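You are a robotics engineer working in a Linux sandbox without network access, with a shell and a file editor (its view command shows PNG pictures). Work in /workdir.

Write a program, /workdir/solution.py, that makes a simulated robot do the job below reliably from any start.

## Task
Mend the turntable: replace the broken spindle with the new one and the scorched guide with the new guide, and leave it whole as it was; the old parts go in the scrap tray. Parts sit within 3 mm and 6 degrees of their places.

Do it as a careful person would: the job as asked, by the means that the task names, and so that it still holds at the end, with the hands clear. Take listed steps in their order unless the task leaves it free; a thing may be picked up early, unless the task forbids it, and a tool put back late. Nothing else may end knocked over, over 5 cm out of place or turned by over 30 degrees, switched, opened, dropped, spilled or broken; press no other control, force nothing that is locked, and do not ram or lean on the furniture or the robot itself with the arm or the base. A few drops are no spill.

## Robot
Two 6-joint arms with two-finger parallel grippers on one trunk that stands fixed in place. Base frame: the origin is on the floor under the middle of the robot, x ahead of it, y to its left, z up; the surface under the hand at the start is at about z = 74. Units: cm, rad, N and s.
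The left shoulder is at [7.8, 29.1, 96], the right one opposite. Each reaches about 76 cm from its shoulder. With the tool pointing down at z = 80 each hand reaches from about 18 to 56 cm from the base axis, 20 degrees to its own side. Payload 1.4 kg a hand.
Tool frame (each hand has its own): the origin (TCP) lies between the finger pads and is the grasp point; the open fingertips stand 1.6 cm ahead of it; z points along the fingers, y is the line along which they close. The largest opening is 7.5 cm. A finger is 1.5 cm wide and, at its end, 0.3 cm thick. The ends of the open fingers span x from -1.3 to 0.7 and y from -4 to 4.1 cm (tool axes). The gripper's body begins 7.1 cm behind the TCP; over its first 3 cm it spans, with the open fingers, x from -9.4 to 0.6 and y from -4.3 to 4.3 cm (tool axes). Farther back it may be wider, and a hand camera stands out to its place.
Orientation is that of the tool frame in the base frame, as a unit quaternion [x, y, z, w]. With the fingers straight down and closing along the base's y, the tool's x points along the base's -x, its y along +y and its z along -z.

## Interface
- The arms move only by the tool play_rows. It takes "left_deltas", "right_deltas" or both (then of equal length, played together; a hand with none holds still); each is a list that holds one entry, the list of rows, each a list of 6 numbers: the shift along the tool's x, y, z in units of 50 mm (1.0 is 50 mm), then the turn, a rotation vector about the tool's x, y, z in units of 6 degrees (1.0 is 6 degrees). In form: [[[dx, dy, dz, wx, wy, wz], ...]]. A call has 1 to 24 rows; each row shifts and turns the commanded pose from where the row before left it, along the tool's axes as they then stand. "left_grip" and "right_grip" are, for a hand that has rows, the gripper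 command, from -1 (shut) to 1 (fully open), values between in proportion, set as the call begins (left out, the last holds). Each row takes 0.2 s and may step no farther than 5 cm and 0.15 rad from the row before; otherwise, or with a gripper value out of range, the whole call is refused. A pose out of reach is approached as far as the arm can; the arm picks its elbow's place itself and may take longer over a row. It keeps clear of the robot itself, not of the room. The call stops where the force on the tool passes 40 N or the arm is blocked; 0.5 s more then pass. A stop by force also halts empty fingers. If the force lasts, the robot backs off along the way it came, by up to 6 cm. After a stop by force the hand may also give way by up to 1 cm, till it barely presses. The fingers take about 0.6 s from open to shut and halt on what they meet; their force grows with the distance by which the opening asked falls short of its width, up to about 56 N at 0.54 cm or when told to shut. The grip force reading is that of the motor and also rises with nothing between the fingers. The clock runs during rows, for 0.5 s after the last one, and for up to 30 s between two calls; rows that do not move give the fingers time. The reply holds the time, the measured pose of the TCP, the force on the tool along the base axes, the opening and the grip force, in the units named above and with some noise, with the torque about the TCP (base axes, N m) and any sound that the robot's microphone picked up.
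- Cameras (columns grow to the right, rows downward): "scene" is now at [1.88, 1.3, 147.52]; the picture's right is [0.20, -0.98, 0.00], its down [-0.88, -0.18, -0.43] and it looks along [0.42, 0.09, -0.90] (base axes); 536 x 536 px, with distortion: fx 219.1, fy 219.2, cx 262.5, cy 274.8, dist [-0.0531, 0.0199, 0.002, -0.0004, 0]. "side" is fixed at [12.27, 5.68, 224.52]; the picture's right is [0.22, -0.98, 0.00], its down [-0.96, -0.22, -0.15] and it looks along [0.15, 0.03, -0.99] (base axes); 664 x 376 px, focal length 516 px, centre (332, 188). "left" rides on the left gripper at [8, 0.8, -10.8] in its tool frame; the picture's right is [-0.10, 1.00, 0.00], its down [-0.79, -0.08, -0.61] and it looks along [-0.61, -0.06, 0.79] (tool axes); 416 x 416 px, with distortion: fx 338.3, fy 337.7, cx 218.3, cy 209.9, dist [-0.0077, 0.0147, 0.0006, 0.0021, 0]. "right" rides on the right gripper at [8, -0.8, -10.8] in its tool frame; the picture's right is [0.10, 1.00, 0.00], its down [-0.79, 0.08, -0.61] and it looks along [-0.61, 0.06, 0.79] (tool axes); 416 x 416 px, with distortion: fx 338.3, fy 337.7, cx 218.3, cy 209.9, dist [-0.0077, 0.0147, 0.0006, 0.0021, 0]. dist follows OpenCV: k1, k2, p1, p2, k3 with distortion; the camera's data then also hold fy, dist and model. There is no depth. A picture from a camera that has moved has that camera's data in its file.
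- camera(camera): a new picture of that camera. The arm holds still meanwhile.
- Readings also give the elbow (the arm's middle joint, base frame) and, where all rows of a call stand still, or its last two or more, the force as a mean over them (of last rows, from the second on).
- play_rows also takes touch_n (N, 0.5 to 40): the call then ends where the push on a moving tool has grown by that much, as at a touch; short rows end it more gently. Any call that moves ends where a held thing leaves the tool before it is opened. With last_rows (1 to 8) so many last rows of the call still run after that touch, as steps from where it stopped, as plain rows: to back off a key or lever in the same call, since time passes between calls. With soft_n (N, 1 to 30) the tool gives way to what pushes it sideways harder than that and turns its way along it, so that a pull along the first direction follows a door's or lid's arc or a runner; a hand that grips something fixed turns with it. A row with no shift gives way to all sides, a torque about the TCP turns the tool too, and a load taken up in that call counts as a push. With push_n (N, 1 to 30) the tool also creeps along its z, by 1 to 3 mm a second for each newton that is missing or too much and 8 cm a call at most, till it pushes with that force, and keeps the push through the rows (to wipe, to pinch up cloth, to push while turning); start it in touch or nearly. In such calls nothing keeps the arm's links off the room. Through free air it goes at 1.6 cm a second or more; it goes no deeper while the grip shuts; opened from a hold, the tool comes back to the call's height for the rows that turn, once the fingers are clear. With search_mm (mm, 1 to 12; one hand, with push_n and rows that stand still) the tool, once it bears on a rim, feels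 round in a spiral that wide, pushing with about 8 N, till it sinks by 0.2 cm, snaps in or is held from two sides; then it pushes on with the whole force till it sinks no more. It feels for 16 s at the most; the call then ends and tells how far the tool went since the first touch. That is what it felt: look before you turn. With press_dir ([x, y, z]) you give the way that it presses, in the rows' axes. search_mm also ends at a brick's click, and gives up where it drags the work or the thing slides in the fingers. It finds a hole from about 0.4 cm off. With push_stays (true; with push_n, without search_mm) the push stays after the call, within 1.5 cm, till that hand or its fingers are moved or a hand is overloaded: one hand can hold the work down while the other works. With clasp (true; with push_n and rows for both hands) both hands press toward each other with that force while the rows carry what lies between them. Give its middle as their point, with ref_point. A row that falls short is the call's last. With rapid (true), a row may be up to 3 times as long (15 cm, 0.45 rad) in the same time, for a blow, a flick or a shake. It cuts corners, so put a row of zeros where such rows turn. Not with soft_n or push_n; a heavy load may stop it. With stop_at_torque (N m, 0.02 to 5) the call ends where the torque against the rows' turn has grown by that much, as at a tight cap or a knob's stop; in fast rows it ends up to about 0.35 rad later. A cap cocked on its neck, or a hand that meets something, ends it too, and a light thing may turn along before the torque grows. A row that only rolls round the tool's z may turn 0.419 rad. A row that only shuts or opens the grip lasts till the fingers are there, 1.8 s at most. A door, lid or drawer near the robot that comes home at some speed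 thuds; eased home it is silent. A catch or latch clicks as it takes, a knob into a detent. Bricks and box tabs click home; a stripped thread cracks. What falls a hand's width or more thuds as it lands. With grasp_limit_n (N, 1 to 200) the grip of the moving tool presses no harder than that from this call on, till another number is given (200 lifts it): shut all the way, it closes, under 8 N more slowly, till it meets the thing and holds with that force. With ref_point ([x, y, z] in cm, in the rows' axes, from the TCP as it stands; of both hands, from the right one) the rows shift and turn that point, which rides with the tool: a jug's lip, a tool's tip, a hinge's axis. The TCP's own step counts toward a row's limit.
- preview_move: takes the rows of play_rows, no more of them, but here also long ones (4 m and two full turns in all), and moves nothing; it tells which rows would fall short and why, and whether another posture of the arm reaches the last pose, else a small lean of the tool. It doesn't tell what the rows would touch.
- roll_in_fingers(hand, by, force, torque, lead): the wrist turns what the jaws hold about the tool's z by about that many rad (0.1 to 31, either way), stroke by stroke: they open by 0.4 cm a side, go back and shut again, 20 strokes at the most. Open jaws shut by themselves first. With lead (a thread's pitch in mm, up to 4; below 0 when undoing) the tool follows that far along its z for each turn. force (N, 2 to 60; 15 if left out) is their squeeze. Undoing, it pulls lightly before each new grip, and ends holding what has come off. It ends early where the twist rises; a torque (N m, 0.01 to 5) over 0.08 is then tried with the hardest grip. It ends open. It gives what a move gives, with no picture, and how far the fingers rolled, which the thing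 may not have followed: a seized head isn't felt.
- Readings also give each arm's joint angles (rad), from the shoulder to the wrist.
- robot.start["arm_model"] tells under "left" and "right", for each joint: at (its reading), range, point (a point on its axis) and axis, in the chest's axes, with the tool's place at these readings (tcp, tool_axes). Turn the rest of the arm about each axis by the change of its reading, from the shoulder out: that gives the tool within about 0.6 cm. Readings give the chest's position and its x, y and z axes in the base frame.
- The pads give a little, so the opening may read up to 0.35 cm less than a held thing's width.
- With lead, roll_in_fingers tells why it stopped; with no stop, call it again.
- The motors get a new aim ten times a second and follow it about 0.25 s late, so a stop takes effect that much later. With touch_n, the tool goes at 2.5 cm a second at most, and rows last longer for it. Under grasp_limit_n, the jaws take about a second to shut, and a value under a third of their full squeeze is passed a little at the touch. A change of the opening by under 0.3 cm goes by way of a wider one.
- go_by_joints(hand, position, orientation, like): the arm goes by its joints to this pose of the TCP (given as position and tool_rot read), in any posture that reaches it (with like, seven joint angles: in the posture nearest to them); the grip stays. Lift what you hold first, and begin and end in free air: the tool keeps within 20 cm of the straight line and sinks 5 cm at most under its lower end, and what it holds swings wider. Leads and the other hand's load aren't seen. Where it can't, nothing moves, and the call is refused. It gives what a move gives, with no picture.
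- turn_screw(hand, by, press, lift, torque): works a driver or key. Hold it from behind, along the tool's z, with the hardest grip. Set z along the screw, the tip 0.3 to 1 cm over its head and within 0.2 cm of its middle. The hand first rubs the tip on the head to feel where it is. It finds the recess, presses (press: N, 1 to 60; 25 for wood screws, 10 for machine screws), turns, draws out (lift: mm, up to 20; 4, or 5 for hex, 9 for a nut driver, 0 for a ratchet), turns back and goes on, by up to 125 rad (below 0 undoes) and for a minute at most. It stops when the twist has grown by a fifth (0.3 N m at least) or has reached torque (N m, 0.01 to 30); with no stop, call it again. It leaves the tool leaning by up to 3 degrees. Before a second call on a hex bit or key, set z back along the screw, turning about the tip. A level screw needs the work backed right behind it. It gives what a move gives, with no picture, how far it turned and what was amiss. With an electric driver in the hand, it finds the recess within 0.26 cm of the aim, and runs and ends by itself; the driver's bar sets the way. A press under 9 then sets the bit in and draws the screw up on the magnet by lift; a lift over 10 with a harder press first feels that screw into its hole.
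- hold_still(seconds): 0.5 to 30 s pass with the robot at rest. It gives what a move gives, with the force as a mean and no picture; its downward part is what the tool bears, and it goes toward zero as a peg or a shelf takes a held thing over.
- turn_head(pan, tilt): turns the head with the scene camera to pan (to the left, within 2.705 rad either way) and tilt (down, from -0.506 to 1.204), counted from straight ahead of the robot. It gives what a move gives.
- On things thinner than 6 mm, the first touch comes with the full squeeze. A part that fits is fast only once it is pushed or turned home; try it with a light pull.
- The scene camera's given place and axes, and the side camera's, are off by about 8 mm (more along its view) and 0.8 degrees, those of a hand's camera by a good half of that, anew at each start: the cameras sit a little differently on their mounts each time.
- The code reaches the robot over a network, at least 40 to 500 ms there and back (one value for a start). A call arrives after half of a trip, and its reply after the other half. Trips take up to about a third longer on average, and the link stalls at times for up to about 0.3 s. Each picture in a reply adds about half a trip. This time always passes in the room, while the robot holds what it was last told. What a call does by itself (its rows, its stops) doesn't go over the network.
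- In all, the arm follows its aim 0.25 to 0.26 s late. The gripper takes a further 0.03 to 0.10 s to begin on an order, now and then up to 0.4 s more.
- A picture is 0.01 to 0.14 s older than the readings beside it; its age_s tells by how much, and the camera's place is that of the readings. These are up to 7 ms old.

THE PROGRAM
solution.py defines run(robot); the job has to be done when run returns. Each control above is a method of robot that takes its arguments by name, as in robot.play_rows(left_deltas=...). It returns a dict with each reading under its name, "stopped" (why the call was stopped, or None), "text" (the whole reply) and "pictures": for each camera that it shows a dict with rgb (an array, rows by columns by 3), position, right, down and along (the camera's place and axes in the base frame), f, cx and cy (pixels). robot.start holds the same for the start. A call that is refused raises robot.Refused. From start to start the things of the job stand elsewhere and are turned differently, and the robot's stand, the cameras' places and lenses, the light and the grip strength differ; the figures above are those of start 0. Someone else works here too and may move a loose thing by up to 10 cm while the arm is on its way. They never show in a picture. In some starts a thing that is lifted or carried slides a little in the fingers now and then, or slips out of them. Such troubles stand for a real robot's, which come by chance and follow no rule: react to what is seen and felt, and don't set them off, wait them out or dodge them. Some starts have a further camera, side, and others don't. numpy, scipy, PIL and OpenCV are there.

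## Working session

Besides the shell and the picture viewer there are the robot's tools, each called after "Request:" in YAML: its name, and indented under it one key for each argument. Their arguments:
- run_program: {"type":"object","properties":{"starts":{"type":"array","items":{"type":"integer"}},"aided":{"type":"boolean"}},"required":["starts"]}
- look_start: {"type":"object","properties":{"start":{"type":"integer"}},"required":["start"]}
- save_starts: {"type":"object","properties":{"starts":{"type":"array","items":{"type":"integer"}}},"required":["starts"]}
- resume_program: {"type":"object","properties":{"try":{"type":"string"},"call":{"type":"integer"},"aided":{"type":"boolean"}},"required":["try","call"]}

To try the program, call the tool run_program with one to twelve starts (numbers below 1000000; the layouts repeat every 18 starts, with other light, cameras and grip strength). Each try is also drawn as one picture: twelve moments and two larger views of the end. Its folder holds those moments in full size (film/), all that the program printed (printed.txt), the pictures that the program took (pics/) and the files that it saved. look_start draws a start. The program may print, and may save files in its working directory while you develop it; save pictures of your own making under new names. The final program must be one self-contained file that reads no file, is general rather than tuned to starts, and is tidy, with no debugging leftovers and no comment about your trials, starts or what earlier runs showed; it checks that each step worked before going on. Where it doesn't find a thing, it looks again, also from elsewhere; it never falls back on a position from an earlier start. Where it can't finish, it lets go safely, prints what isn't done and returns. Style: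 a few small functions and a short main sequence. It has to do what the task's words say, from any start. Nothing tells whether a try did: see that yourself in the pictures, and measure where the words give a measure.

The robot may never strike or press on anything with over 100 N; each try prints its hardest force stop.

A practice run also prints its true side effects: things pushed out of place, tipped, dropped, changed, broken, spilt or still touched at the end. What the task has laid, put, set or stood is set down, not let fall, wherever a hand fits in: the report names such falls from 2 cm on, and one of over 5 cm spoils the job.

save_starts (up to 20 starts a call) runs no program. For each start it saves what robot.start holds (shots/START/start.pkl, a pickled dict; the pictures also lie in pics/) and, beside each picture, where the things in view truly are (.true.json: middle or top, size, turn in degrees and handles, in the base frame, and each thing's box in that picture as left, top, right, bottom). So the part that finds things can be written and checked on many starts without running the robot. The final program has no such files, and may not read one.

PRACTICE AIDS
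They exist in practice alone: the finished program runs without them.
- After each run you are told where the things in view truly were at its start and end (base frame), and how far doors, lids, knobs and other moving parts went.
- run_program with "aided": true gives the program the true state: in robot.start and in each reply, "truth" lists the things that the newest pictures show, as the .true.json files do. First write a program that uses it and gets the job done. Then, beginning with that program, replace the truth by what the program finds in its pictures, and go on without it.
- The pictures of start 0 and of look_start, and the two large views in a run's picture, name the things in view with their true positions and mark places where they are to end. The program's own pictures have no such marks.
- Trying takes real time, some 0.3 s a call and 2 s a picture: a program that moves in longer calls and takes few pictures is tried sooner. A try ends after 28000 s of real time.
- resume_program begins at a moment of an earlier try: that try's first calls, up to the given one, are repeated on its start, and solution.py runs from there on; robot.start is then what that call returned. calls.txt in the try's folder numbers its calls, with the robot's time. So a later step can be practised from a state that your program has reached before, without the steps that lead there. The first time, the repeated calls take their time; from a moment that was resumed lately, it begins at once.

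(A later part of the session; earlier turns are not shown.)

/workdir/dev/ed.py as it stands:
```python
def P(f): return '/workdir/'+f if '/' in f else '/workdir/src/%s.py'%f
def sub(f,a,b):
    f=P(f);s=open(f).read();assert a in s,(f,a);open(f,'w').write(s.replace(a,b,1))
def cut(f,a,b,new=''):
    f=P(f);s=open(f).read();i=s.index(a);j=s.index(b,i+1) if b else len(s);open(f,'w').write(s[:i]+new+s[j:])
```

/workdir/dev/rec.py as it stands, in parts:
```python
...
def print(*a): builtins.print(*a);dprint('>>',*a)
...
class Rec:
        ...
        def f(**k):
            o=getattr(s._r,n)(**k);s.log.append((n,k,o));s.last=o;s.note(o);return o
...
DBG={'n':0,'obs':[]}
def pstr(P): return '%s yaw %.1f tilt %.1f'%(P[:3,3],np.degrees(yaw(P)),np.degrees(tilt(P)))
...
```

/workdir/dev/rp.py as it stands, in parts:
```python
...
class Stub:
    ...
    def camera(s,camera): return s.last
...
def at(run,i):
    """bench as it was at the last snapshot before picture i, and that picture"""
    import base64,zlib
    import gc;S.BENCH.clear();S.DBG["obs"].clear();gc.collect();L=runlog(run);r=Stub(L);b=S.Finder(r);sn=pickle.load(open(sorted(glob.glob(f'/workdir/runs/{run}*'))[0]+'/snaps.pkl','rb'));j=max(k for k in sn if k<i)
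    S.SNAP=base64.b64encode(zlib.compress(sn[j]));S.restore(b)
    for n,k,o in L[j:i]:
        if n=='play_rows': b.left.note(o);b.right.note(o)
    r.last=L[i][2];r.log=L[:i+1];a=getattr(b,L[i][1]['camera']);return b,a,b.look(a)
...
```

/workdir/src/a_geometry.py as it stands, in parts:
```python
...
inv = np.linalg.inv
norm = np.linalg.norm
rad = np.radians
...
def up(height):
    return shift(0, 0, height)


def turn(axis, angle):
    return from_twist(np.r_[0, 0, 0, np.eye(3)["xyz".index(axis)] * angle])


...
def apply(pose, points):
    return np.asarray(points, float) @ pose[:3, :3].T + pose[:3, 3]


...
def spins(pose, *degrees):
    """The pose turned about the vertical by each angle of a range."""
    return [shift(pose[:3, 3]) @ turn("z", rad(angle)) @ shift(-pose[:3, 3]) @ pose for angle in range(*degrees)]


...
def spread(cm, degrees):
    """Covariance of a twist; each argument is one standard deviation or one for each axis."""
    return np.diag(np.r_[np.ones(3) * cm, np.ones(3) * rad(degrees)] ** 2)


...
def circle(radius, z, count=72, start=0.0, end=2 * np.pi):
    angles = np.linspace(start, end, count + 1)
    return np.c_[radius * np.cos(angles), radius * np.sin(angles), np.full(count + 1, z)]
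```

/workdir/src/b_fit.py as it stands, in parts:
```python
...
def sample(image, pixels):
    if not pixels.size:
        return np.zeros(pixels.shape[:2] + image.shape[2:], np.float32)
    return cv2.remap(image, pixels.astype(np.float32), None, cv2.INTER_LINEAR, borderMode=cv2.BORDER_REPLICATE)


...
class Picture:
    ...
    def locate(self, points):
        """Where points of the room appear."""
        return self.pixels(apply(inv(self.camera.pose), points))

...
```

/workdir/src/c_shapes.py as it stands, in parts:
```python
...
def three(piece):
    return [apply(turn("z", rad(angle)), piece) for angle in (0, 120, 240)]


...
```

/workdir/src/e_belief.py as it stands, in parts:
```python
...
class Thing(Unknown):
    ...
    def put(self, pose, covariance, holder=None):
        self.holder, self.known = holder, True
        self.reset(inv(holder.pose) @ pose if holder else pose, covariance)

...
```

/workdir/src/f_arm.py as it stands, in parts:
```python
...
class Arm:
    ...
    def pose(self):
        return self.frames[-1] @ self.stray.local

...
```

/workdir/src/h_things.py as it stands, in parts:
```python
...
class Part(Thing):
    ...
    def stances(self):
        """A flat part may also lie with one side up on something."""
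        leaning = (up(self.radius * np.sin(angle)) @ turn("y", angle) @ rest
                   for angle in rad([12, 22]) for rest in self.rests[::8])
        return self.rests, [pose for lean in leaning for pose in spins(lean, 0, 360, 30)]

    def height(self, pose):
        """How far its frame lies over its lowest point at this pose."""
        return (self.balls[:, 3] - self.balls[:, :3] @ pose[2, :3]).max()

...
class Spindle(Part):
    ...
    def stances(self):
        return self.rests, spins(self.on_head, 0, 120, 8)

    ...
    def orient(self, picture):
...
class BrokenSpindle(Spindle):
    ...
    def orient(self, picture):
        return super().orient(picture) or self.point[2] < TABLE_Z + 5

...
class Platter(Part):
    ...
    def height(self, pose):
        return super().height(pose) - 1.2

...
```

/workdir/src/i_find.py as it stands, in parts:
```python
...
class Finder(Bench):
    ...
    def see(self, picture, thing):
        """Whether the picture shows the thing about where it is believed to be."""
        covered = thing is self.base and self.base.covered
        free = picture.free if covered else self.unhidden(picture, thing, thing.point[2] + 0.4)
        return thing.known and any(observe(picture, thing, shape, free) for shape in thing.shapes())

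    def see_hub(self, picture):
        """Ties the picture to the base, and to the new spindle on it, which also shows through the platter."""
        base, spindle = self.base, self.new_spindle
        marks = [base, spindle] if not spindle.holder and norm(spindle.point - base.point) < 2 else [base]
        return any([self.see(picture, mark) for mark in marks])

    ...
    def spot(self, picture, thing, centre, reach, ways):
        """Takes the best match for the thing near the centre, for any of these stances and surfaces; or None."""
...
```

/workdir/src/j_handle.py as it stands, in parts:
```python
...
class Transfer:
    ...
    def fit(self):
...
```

View /workdir/v/a.png

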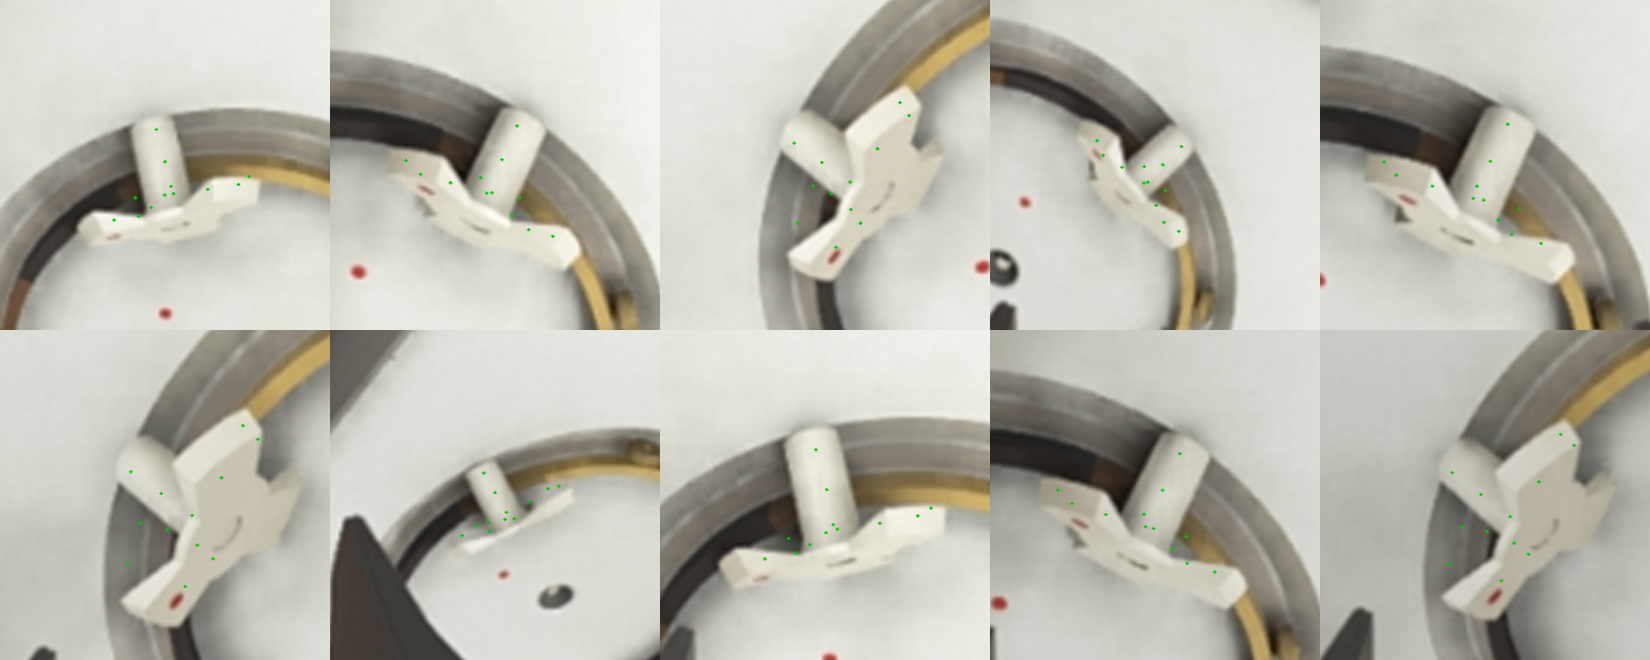

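```bash
cd /workdir/dev && cat > e.py <<'EOF'
from ed import *
sub('h_things','''        return self.rests, spins(self.on_head, 0, 120, 8)''','''        """It may also lie on its head, or askew against something."""
        tipped = [turn("y", -rad(tip)) @ turn("z", rad(roll)) for tip in (30, 55, 80, 150) for roll in (0, 30, 60, 90)]
        askew = [pose for tip in tipped for pose in spins(up(self.height(tip)) @ tip, 0, 360, 20)]
        return self.rests, spins(self.on_head, 0, 120, 8) + askew''')
EOF
python e.py; cat > t.py <<'EOF'
from rp import *
import time,itertools,sys
S.dprint=lambda *a:None
S.LOOSE=S.spread(.6,float(sys.argv[1]))
for run,ids in (('050_start139',[213,216,219,223,228,231,247,256]),('048_start134',[186])):
  for i in ids:
    b,a,p=at(run,i);P=b.new_spindle;c=np.array([38.6,-.7,80] if '139' in run else [30,-23,76]);b.see_hub(p);t=time.time()
    m=b.spot(p,P,c,18,itertools.product(P.stances(),S.SURFACES))
    print(sys.argv[1],i,m and ('%.2f/%d'%(m.fit.share,m.fit.count),S.pstr(P.pose),P.pose[:3,2],P.orient(p)),'%.0fs'%(time.time()-t),flush=True)
EOF
python t.py 5 > o1.txt & python t.py 9 > o2.txt; wait; cat o1.txt o2.txt
```

```text
5 213 ('0.92/99', '[40.1   1.89 81.15] yaw -54.6 tilt 51.2', array([0.33, 0.7 , 0.63]), np.False_) 14s
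5 216 ('0.85/87', '[39.96  1.71 81.32] yaw -87.4 tilt 75.2', array([0.36, 0.9 , 0.25]), np.False_) 17s
5 219 ('0.90/99', '[40.05  1.95 81.08] yaw -54.6 tilt 51.7', array([0.33, 0.71, 0.62]), np.False_) 14s
5 223 ('0.92/97', '[40.08  1.88 81.15] yaw -54.9 tilt 51.7', array([0.33, 0.71, 0.62]), np.False_) 16s
5 228 ('0.65/70', '[19.12 17.2  76.42] yaw -90.0 tilt 43.5', array([0.01, 0.69, 0.73]), np.False_) 17s
5 231 ('0.90/96', '[40.1   1.92 81.01] yaw -54.5 tilt 51.6', array([0.32, 0.71, 0.62]), np.True_) 14s
5 247 ('0.82/89', '[40.15  1.92 81.02] yaw -54.6 tilt 51.3', array([0.32, 0.71, 0.63]), np.False_) 16s
5 256 ('0.89/90', '[40.33  2.26 80.86] yaw -118.5 tilt 49.1', array([0.3 , 0.69, 0.65]), np.False_) 4s
5 186 ('1.00/71', '[ 23.89 -28.78  75.17] yaw 105.2 tilt 150.0', array([ 0.1 , -0.49, -0.87]), np.False_) 7s
9 213 ('0.92/98', '[40.1   1.9  81.14] yaw -54.4 tilt 51.1', array([0.33, 0.7 , 0.63]), np.False_) 15s
9 216 ('0.83/81', '[39.97  1.62 81.54] yaw -91.5 tilt 74.5', array([0.36, 0.89, 0.27]), np.False_) 17s
9 219 ('0.90/99', '[40.04  1.95 81.08] yaw -54.3 tilt 51.6', array([0.33, 0.71, 0.62]), np.False_) 14s
9 223 ('0.93/99', '[40.06  1.76 81.09] yaw -57.0 tilt 57.2', array([0.36, 0.76, 0.54]), np.False_) 16s
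9 228 ('0.82/77', '[25.37  5.96 76.81] yaw 0.4 tilt 58.1', array([-0.85,  0.04,  0.53]), np.False_) 17s
9 231 ('0.89/95', '[40.09  1.93 81.04] yaw -54.3 tilt 51.5', array([0.33, 0.71, 0.62]), np.True_) 14s
9 247 ('0.82/89', '[40.15  1.92 81.01] yaw -54.4 tilt 51.1', array([0.32, 0.71, 0.63]), np.False_) 16s
9 256 ('0.87/89', '[40.3   2.22 80.9 ] yaw -120.2 tilt 48.6', array([0.3 , 0.69, 0.66]), np.False_) 4s
9 186 ('0.90/99', '[ 23.83 -28.18  76.09] yaw -82.3 tilt 37.2', array([-0.04,  0.6 ,  0.8 ]), np.False_) 1s
```

```bash
cd /workdir/dev && cat > t.py <<'EOF'
from rp import *
import time,itertools,sys
S.dprint=lambda *a:None
b,a,p=at('050_start139',231);P=b.new_spindle;b.see_hub(p);m=b.spot(p,P,np.array([40,2,80]),3,[(P.stances()[1],79.1)]);rel=inv(b.base.pose)@P.pose
for i in [213,216,219,223,228,231,234,238,247,256,259,262,265]:
    b,a,p=at('050_start139',i);P=b.new_spindle;b.see_hub(p);P.put(b.base.pose@rel,S.spread(.15,1.5));ok=b.see(p,P);f=S.DBG['m'][0]
    spots=S.apply(P.pose,S.three(np.r_[S.circle(0.08,0,7),S.circle(0.45,0,7)]+P.dot));red=S.sample(p.channels[S.RED],p.locate(spots));e=S.apply(inv(P.pose),p.camera.point)
    print(i,ok,'%.2f'%f.share,'cos %.2f'%(e[2]/np.linalg.norm(e)),red[:,:8].mean(1)-red[:,8:].max(1),red[:,:8].mean(1)-np.median(red[:,8:],1))
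EOF
python t.py
```

```text
213 True 0.93 cos 0.17 [ 0.  0. -0.] [0.05 0.   0.  ]
216 True 0.71 cos 0.20 [ 0.05 -0.01 -0.  ] [ 0.09 -0.    0.  ]
219 True 0.90 cos 0.37 [ 0.15 -0.   -0.  ] [0.23 0.   0.  ]
223 True 0.81 cos 0.26 [ 0.04  0.   -0.  ] [0.08 0.   0.  ]
228 True 0.72 cos 0.20 [ 0.05 -0.   -0.  ] [ 0.11 -0.    0.  ]
231 True 0.89 cos 0.43 [ 0.3  0.  -0. ] [0.35 0.   0.  ]
234 True 0.87 cos 0.37 [ 0.11 -0.   -0.  ] [ 0.2  0.  -0. ]
238 True 0.77 cos 0.16 [ 0.02 -0.   -0.  ] [ 0.05  0.   -0.  ]
247 True 0.83 cos 0.35 [ 0.11 -0.   -0.  ] [0.16 0.   0.  ]
256 True 0.75 cos -0.08 [-0.   -0.   -0.01] [-0. -0.  0.]
259 True 0.79 cos 0.13 [-0. -0. -0.] [ 0.05 -0.   -0.  ]
262 True 0.74 cos 0.18 [ 0.06 -0.   -0.  ] [0.1 0.  0. ]
265 True 0.87 cos 0.39 [ 0.23 -0.   -0.  ] [0.29 0.   0.  ]
```

```bash
cd /workdir && wc -l src/* && cat src/h_things.py
```

```text
   17 src/0_head.py
   84 src/a_geometry.py
  223 src/b_fit.py
  101 src/c_shapes.py
   61 src/d_kinematics.py
  109 src/e_belief.py
  197 src/f_arm.py
  145 src/g_bench.py
  245 src/h_things.py
  196 src/i_find.py
  268 src/j_handle.py
  200 src/k_main.py
 1846 total
# ---------------------------------------------------------------- the things of the job

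PAD = np.array([0.0, 0.0, 0.6])
TIP_CORNERS = np.array([[0.69, 0.0, 1.39], [-0.39, 0.0, 1.39]])
PLATTER_SEAT, GUIDE_SEAT, SPINDLE_SEAT = up(3.27), up(0.35), up(1.45) @ turn("z", -np.pi / 2)
Grasp = namedtuple("Grasp", "tool opening widths cost")


def pinch(lean):
    """A tool that points down, leaning about its closing line, with its lowest corner at z = 0."""
    tool = turn("y", -rad(lean)) @ FINGERS_DOWN @ shift(-PAD)
    return up(-apply(tool, TIP_CORNERS)[:, 2].min()) @ tool


def radial_grasps(angles, radius, z, leans, opening, widths, slant=0, cost=0.0):
    """Grasps that close along a radius, with the hand facing either way round."""
    places = [turn("z", rad(angle)) @ shift(radius, 0, z) @ turn("y", rad(slant)) for angle in angles]
    return [Grasp(place @ turn("z", rad(way)) @ pinch(lean), opening, widths, cost + (abs(lean - 12) / 60) ** 2)
            for place, way, lean in product(places, (90, -90), leans)]


def moved(grasps, *poses):
    return [grasp._replace(tool=pose @ grasp.tool) for pose in poses for grasp in grasps]


def glass_rim(eye, z, channel=DARK):
    """The platter shows a dark line along those parts of its rim that are seen about from above."""
    edges = outline(circle(12.19, z, 180), channel)
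    rays = eye - edges.points
    slant = np.arctan2(-(rays * edges.points)[:, :2].sum(1) / 12.19, rays[:, 2])
    return only(edges, (slant > rad(-23)) & (slant < rad(32)))


class Base(Thing):
    """Its frame lies on the hub, 5 cm over the table, with x toward the back wall."""
    solids = (box((-15.3, 15.3), (-15.1, 15.1), (-5, 0.0)), box((14.5, 15.3), (-15.1, 15.1), (0, 4.6)),
              box((-15.3, -9.3), (-15.1, 15.1), (-5, 0.4)), box((9.3, 15), (-15.1, 15.1), (-5, 0.4)),
              box((-15, 15), (9.3, 15.1), (-5, 0.4)), box((-15, 15), (-15.1, -9.3), (-5, 0.4)),
              box((-15, 15), (14.7, 15.1), (-5, 0.9)), box((-15, 15), (-15.1, -14.7), (-5, 0.9)),
              box((-13, 13), (-17.2, 17.2), (-5, -4.6)), box((21, 60), (-30, 38), (-5, 24)),
              box((-80, 80), (76, 120), (-5, 80)))
    rests, cell, distance, covered = spins(up(5), -45, 46, 3), 0.4, 46, True

    well = joined(outline(circle(9.27, 0.46, 120)[::-1], PALE), outline(circle(0.8, 0.16, 24), DARK),
                  outline(circle(0.2, 0.18, 10) + [0, -3.1, 0], RED))

    def shapes(self):
        return (self.shape if self.covered else lambda eye: self.well,)

    def shape(self, eye):
        """The front edge and the side rails, with the platter in its place."""
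        parts = [outline([[-14.52, 14, 0.36], [-14.52, -14, 0.36]], PALE)]
        for side in (1, -1):
            for y, z in [(14.75, 0.89)] if eye[1] * side > 14.75 else [(14.75, 0.31), (15.0, 0.89)]:
                parts.append(outline([[14 * side, y * side, z], [-14 * side, y * side, z]], PALE))
        edges = joined(*parts)
        through = edges.points + (eye - edges.points) * 2.8 / eye[2]
        return joined(only(edges, norm(through[:, :2], axis=1) > 12.7), glass_rim(eye, PLATTER_SEAT[2, 3]))


class Tray(Thing):
    solids = (box((-11.5, 11.5), (-12.5, 12.5), (-3, -2.6)),
              *(box((x - 0.25, x + 0.25), (-12.5, 12.5), (-3, 0)) for x in (-11.3, 11.3)),
              *(box((-11.5, 11.5), (y - 0.25, y + 0.25), (-3, 0)) for y in (-12.3, 12.3)))
    rests, cell, distance = spins(up(3), -90, 90, 3), 0.5, 40

    def shape(self, eye):
        return silhouette(eye, [corners(box((-11.5, 11.5), (-12.5, 12.5), (-3, 0)))], RED, 0.8)


class Block(Thing):
    solids = (cylinder(2.8, (-1.6, 0)),)
    rests, cell, distance = [up(1.6)], 0.15, 24

    def shape(self, eye):
        return joined(outline(circle(2.8, 0, 48), ANY), outline(circle(0.75, 0, 24), DARK))


class Part(Thing):
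    """A thing to be carried: it has grasps, a force to hold it with and a weight."""
    weight, cell, hover, on_edge = 0.0, 0.15, 0.9, up(2.3)
    lift, entry, foot = 3.0, 0.0, np.eye(4)
    watchers, snug = ("holder", "helper"), (0, FULL_OPENING)
    failed, fallen = (), False

    def droop(self, opening):
        return 0.0

    def has_its_colour(self, picture, pose):
        return True

    def come_to_rest(self):
        self.put(self.pose, spread(0.4, 3))

    def stances(self):
        """A flat part may also lie with one side up on something."""
        leaning = (up(self.radius * np.sin(angle)) @ turn("y", angle) @ rest
                   for angle in rad([12, 22]) for rest in self.rests[::8])
        return self.rests, [pose for lean in leaning for pose in spins(lean, 0, 360, 30)]

    def height(self, pose):
        """How far its frame lies over its lowest point at this pose."""
        return (self.balls[:, 3] - self.balls[:, :3] @ pose[2, :3]).max()

    def lying_at(self, place):
        """Its pose if it lay at another place as it does now."""
        return shift(place - self.point) @ up(self.height(self.pose)) @ self.pose


class Spindle(Part):
    """Its frame lies on top of the head, with x toward the lobe that has the red dot."""
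    lobe = np.r_[circle(2.46, 0, 4, -0.39, 0.39), circle(2.66, -0.54, 4, -0.386, 0.386),
                 prism(np.array([[1, 0.8, 0], [1, -0.8, 0]]), 0.22)]
    pieces = [prism(circle(1.36, 0, 30), 0.22), prism(circle(0.64, 0, 16), 2.65), *three(lobe)]
    dot = np.array([1.82, 0, 0])
    balls = np.r_[balls(np.concatenate(three([[2.1, 0.5, -0.2], [2.1, -0.5, -0.2], [1, 0, -0.2]])), 0.55),
                  balls([[0, 0, -0.3], [0, 0, -1.2], [0, 0, -2.1]], 0.65)]
    lying = up(1.95) @ turn("y", rad(-58))
    on_edge, on_head = up(2.2) @ turn("y", rad(-85)), turn("y", np.pi)
    rests = spins(up(2.78), 0, 120, 8) + spins(lying, 0, 360, 10)
    along_lobe = radial_grasps((0, 120, 240), 0.62, -1.0, range(-18, 43, 6), 5.6, (3.3, 4.5))
    across_lobes = radial_grasps([90], 0, -1.0, range(-54, 61, 6), 7.0, (4.6, 5.5), cost=0.25)
    by_stem = radial_grasps((30, 90, 150), 0, 1.0, range(-60, 61, 10), 3.2, (0.9, 1.6), cost=0.5)
    grasps = (along_lobe + moved(moved(across_lobes, shift(-0.4, 0, 0)), *spins(up(0), 0, 360, 120))
              + moved(by_stem, on_head))
    radius, distance, force, hover, entry = 2.7, 22, 25, 0.6, 1.3
    foot, watchers, seats = up(-2.65), ("holder",), [SPINDLE_SEAT]

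    def shapes(self):
        return self.shape, partial(self.shape, channel=COLD), partial(self.shape, channel=ANY)

    def has_its_colour(self, picture, pose):
        return np.median(sample(picture.channels[RED], picture.locate(apply(pose, self.balls[None, :, :3])))) < 0.5

    def stances(self):
        """It may also lie on its head, or askew against something."""
        tipped = [turn("y", -rad(tip)) @ turn("z", rad(roll)) for tip in (30, 55, 80, 150) for roll in (0, 30, 60, 90)]
        askew = [pose for tip in tipped for pose in spins(up(self.height(tip)) @ tip, 0, 360, 20)]
        return self.rests, spins(self.on_head, 0, 120, 8) + askew

    def shape(self, eye, channel=PALE):
        edges = silhouette(eye, self.pieces, channel, 0.2)
        return joined(edges, outline(circle(0.2, 0, 10) + self.dot, RED)) if eye[2] > 0.3 * norm(eye) else edges

    def orient(self, picture):
        spots = apply(self.pose, three(np.r_[circle(0.08, 0, 7), circle(0.45, 0, 7)] + self.dot))
        red = sample(picture.channels[RED], picture.locate(spots))
        marks = red[:, :8].mean(1) - red[:, 8:].max(1)
        if marks.max() > 0.2:
            self.spin(rad(120) * marks.argmax())
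        return (marks.max() > 0.2) != (tilt(self.pose) > rad(150))


class BrokenSpindle(Spindle):
    grasps = [grasp._replace(widths=(0.7 * grasp.widths[0], grasp.widths[1])) for grasp in Spindle.grasps]

    def orient(self, picture):
        return super().orient(picture) or self.point[2] < TABLE_Z + 5

    def shape(self, eye, channel=DARK):
        """The ends of the two lobes without the dot are chipped, and so left out."""
        edges = super().shape(eye, channel)
        return only(edges, (norm(edges.points[:, :2], axis=1) < 2.1) | (edges.points[:, 0] > 0.5))


class Guide(Part):
    """Its frame lies in the middle of the band, with x toward a wheel."""
    band = [prism(np.r_[circle(7.14, 0.4, 2, a, a + rad(12)), circle(7.52, 0.4, 2, a, a + rad(12))], 0.8)
            for a in rad(np.arange(0, 360, 12))]
    wheels = three(apply(turn("y", np.pi / 2), prism(circle(0.68, 8.27, 16), 0.55)))
    balls = np.r_[balls(circle(7.4, 0, 48), 0.45), balls(circle(7.8, 0, 3), 0.7)]
    rests, distance = spins(up(0.7), 0, 120, 4), 30
    grasps = radial_grasps([a for a in range(0, 360, 10) if 30 <= a % 120 <= 90], 7.33, -0.05, range(0, 37, 12),
                           1.9, (0.12, 0.9))
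    radius, force = 8.3, 30

    def shapes(self):
        return self.shape, self.plain_shape

    def shape(self, eye):
        return joined(outline(circle(7.52, 0.4, 60), PALE, 1), outline(circle(7.14, 0.4, 60)[::-1], PALE, 1),
                      silhouette(eye, self.wheels, DARK, 0.2, self.band))

    def rim(self, eye):
        return circle(7.5, 0.4, 80)

    def plain_shape(self, eye, channel=ANY):
        return joined(silhouette(eye, self.band, channel, 0.8, self.wheels),
                      silhouette(eye, self.wheels, channel, 0.2, self.band))


class ScorchedGuide(Guide):
    wheels, share = three(apply(turn("y", np.pi / 2), prism(circle(0.62, 8.2, 16), 0.5))), 0.55

    def shape(self, eye):
        return self.plain_shape(eye, WARM)


class Platter(Part):
    """Its frame lies level with the top of the rim. Its balls reach lower than it does, as it may droop."""
    solids = (cylinder(12.2, (-1.2, 0)), cylinder(11.6, (-2.3, -1.2)))
    balls = np.r_[balls(circle(11.0, -1.4, 36), 1.4), balls(circle(8.2, -2.1, 24), 1.4), balls(circle(2, -1.7, 6), 1.4)]
    lugs = np.concatenate(three(np.r_[circle(0.3, -2, 8), circle(0.5, -2, 16)] + [0, 2.05, 0]))
    rests, seats, distance, share, clear = [up(2.3)], [PLATTER_SEAT], 34, 0.75, True
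    grasps = radial_grasps(range(0, 360, 20), 11.35, -1.5, range(0, 25, 12), 2.4, (0.2, 0.95), slant=30)
    radius, force, snug, weight, lift, watchers = 12.2, 200, (0.47, 0.72), 5.6, 4.2, ("helper",)

    def shapes(self):
        return self.shape, partial(self.shape, channel=ANY)

    def shape(self, eye, channel=DARK):
        return glass_rim(eye, 0, channel)

    def rim(self, eye):
        return self.shape(eye).points

    def orient(self, picture):
        """Over the table its lugs show as pale spots; faint ones count only where they are expected."""
        if self.point[2] > TABLE_Z + 4:
            return True
        angles = rad(np.arange(-60, 60))
        spots = np.array([apply(self.pose @ turn("z", angle), self.lugs) for angle in angles])
        pale = sample(picture.channels[PALE], picture.locate(spots))
        marks = np.clip(pale / np.median(pale), 0.9, 1.2).mean(1)
        shown = marks.max() - np.median(marks) > 0.015 or abs(angles[marks.argmax()]) < rad(8)
        if shown:
            self.spin(angles[marks.argmax()])
        return shown or tilt(self.pose) > rad(3)

    def come_to_rest(self):
        self.rests = [Platter.rests[0] @ turn("z", yaw(self.pose))]
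        flat = shift(self.point[:2], TABLE_Z) @ self.rests[0]
        if near(self.pose, flat, 1.2, 10):
            self.put(flat, spread([0.5, 0.5, 0.15], [0.4, 0.4, 3]))
        else:
            super().come_to_rest()

    def height(self, pose):
        return super().height(pose) - 1.2

    def droop(self, opening):
        """The sloping rim wedges between the fingers: the wider they stay, the lower its far side hangs."""
        return rad(np.interp(opening, (0.4, 0.55, 0.7, 1.0), (-5, 0, 1.5, 13)))
```

```bash
cd /workdir && cat src/i_find.py
```

```text
# ---------------------------------------------------------------- finding things

SEARCH = ((0, 0), (0, -16), (0, 16), (14, 0), (-10, 0), (10, -30), (10, 30))
SURFACES = (TABLE_Z, TABLE_Z + 0.8, TABLE_Z + 5.1)
LOOSE = spread(0.6, 5)
VIEWS = ((1.0, 68, 0), (1.0, 60, 50), (1.0, 60, -50), (1.5, 75, 0), (1.2, 50, 100), (1.2, 50, -100))
Match = namedtuple("Match", "fit pose doubt shape free")


def merit(match):
    return match.fit.count * match.fit.share * (0.8 if match.doubt is LOOSE else 1)


def is_sure(match):
    return match.fit.share > 0.85 and match.fit.count > 55


def take(picture, thing, match):
    """Puts the thing where the match shows it, at the height of the surface that it was sought on."""
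    found = picture.camera.pose @ match.fit.pose
    thing.put(shift((found - match.pose)[:2, 3], 0) @ match.pose, match.doubt)
    return observe(picture, thing, match.shape, match.free)


class Finder(Bench):
    """Knows the things of the job and finds them with the hands' cameras."""

    def __init__(self, robot):
        super().__init__(robot)
        self.base, self.tray = self.add(Base, "base"), self.add(Tray, "scrap tray")
        self.block, self.platter = self.add(Block, "drilled block"), self.add(Platter, "glass platter")
        self.old_spindle, self.new_spindle = self.add(BrokenSpindle, "broken spindle"), self.add(Spindle, "new spindle")
        self.old_guide, self.new_guide = self.add(ScorchedGuide, "scorched guide"), self.add(Guide, "new guide")
        self.parts = [thing for thing in self.things if isinstance(thing, Part)]
        self.guess = Thing(self.belief, "guess")

    def see(self, picture, thing):
        """Whether the picture shows the thing about where it is believed to be."""
        covered = thing is self.base and self.base.covered
        free = picture.free if covered else self.unhidden(picture, thing, thing.point[2] + 0.4)
        return thing.known and any(observe(picture, thing, shape, free) for shape in thing.shapes())

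    def see_hub(self, picture):
        """Ties the picture to the base, and to the new spindle on it, which also shows through the platter."""
        base, spindle = self.base, self.new_spindle
        marks = [base, spindle] if not spindle.holder and norm(spindle.point - base.point) < 2 else [base]
        return any([self.see(picture, mark) for mark in marks])

    def is_possible(self, picture, part, seen_pose, surface):
        """A part has its colour, does not sink into the surface and is not the other part of its kind."""
        pose = picture.camera.pose @ seen_pose
        twins = [other for other in self.parts if other.known and other is not part and other.balls is part.balls]
        return (part.has_its_colour(picture, pose) and pose[2, 3] - part.height(pose) > surface - 0.8
                and all(norm(twin.point - pose[:3, 3]) > 3 for twin in twins))

    def matches(self, picture, thing, centre, reach, stance, surface):
        """For each of its shapes, where the picture best shows the thing resting on the surface, if it does."""
        centre = np.r_[centre[:2], surface + stance[0][2, 3]]
        free = self.unhidden(picture, thing, centre[2] + 0.4)
        rests = [up(surface) @ rest for rest in stance]
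        if thing not in self.parts:
            doubts = [spread([1.5, 1.5, 0.05], [0.1, 0.1, 4])]
        elif surface == TABLE_Z and stance is thing.rests:
            doubts = [spread([0.6, 0.6, 0.15], [1.5, 1.5, 5]), LOOSE]
        else:
            doubts = [LOOSE]

        def match(pose, doubt):
            self.guess.put(pose, doubt)
            return Match(measure(picture, self.guess, shape, free)[0], pose, doubt, shape, free)

        for shape in thing.shapes():
            poses = likely_poses(picture, free, shape, rests, centre, reach, thing.cell)
            best = max(starmap(match, product(poses, doubts)), key=merit)
            fit = best.fit
            if (fit.share > thing.share + 0.05 and fit.count > 0.3 * len(shape(inv(fit.pose)[:3, 3]).points)
                    and (thing not in self.parts or self.is_possible(picture, thing, fit.pose, surface))):
                yield best

    def spot(self, picture, thing, centre, reach, ways):
        """Takes the best match for the thing near the centre, for any of these stances and surfaces; or None."""
        doubtful = []
        for match in chain.from_iterable(self.matches(picture, thing, centre, reach, *way) for way in ways):
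            if is_sure(match) and take(picture, thing, match):
                return match
            doubtful.append(match)
        return next((match for match in sorted(doubtful, key=merit)[::-1] if take(picture, thing, match)), None)

    def sighting(self, picture, part):
        """The pose of a level part as this picture alone shows it, or None."""
        self.guess.put(part.pose, spread(0.4, [0.5, 0.5, 4]))
        fit, _ = measure(picture, self.guess, part.shape, self.unhidden(picture, part, part.point[2] + 0.4))
        return picture.camera.pose @ fit.pose if fit.share > part.share - 0.1 and fit.count > 45 else None

    def views(self, arm, point, distance):
        """Pictures of a point from one side after another."""
        ready = bool(faces(arm, point, distance))
        if ready:
            yield self.look(arm)
        for farther, elevation, azimuth in VIEWS[ready:]:
            if self.face(arm, point, distance * farther, elevation, azimuth):
                yield self.look(arm)

    def confirm(self, arm, part):
        """Whether further views bear out a match and show how the part is turned."""
        hits, oriented = 0, False
        for count, picture in enumerate(self.views(arm, part.point, part.distance)):
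            if self.see(picture, part):
                hits, oriented = hits + 1, part.orient(picture) or oriented
            elif count > 2 * hits:
                return False
            if oriented and hits > 1:
                return True
        return False

    def identify(self, picture, thing, centre):
        """Whether the picture shows the thing, where it was or else on the table, the tray or the base."""
        known, pose = thing.known, thing.pose
        if thing not in self.parts:
            return self.see(picture, thing) or self.spot(picture, thing, centre, 18, [(thing.rests, TABLE_Z)])
        if norm(centre - self.base.point) < 12:
            self.see_hub(picture)
        if self.see(picture, thing) and thing.orient(picture):
            return True
        match = self.spot(picture, thing, centre, 18, product(thing.stances(), SURFACES if known else SURFACES[:1]))
        if match and (is_sure(match) and thing.orient(picture) or self.confirm(picture.camera.holder, thing)):
            return True
        thing.put(pose, LOOSE)
        thing.known = known
        return False

    def find(self, thing, point=None, arm=None, patience=len(SEARCH)):
        """Looks for a thing round the point or where it was last, then farther off."""
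        point = thing.point if point is None else point
        for count, (x, y) in enumerate(SEARCH[:patience]):
            place = point + [x, y, 0]
            looker = arm or (self.left if place[1] > self.base.point[1] + 3 else self.right)
            self.park(self.other(looker))
            distance = thing.distance + 12 * (count > 0 or not thing.known) * (thing.distance < 35)
            pictures = islice(self.views(looker, place, distance), 2 if count else 6)
            if any(self.identify(picture, thing, place) for picture in pictures):
                return True
            arm = None
        return False

    def require(self, thing, *where):
        if not self.find(thing, *where):
            raise GiveUp(f"the {thing.name} is not to be seen")

    def calibrate(self, arm):
        """Views of the base from several sides show how far the arm's readings are off."""
        self.park(self.other(arm))
        shown = filter(lambda picture: self.see(picture, self.base), self.views(arm, self.base.point, 40))
        if len(list(islice(shown, 3))) < 2:
            raise GiveUp(f"the {arm.side} camera does not show the base")

    def survey(self):
        """Finds all that stands on the table; the old parts are taken to be in their places."""
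        for arm in (self.left, self.right):
            self.look(arm)
        self.require(self.base, np.array([40, 0, TABLE_Z + 5]), self.left)
        self.platter.put(self.base.pose @ PLATTER_SEAT, spread(0.3, 1))
        self.calibrate(self.right)
        self.require(self.tray, apply(self.base.pose, [0, -30, -3]))
        self.find(self.block, apply(self.base.pose, [-12, -26, -3]), patience=1)
        self.require(self.new_spindle, apply(self.base.pose, [-14, -27, -3]))
        self.calibrate(self.left)
        self.require(self.new_guide, apply(self.base.pose, [0, 30, -4]))
        self.base.covered = False
        self.base.loosen(spread([0.15, 0.15, 0.03], [0, 0, 0.2]))
        seats = {self.platter: PLATTER_SEAT, self.old_guide: GUIDE_SEAT, self.old_spindle: SPINDLE_SEAT}
        for part, seat in seats.items():
            part.put(self.base.pose @ seat, spread([0.5, 0.5, 0.1], [0.5, 0.5, 2]))

    def free_place(self, arm, part, middle, wish, spare=1.8):
        """Looks round the middle for the place nearest to the wish where the table is bare and the part has room."""
        grid = level_grid(np.r_[middle[:2], TABLE_Z], 36, 1.0)
        own = norm((grid - part.point)[..., :2], axis=2) < part.radius + 1
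        beside = np.array([distances(self.base.solids, apply(inv(self.base.pose), row)) > 0.5 for row in grid])
        bare, room, wood = np.zeros(own.shape, np.uint8), np.zeros(own.shape), None
        for x, y in ((0, 0), (-8, 12), (10, 12), (16, -4), (-10, -4), (2, 20)):
            if (room > spare).sum() <= 10 and self.face(arm, middle + [x, y * arm.outward, 0], 48, 60):
                picture = self.look(arm)
                pixels = picture.locate(grid)
                seen = sample(self.unhidden(picture, part, TABLE_Z), pixels) > 0.99
                red, green, blue = cv2.split(np.log(sample(picture.channels[ANY], pixels) + 0.05))
                tint = np.dstack([red - blue, red - green, green / 3])
                wood = np.median(tint[seen & (norm(grid - middle, axis=2) < 15)], 0) if wood is None else wood
                bare[seen & beside & (own | (norm(tint - wood, axis=2) < 0.2))] = 1
                room = cv2.distanceTransform(np.pad(bare, 1), cv2.DIST_L2, 5)[1:-1, 1:-1] - part.radius
        if room.max() <= 0:
            raise GiveUp(f"there is no room on the table for the {part.name}")
        places = grid[room >= min(spare, room.max())]
        return places[norm(places[:, :2] - wish[:2], axis=1).argmin()]
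```

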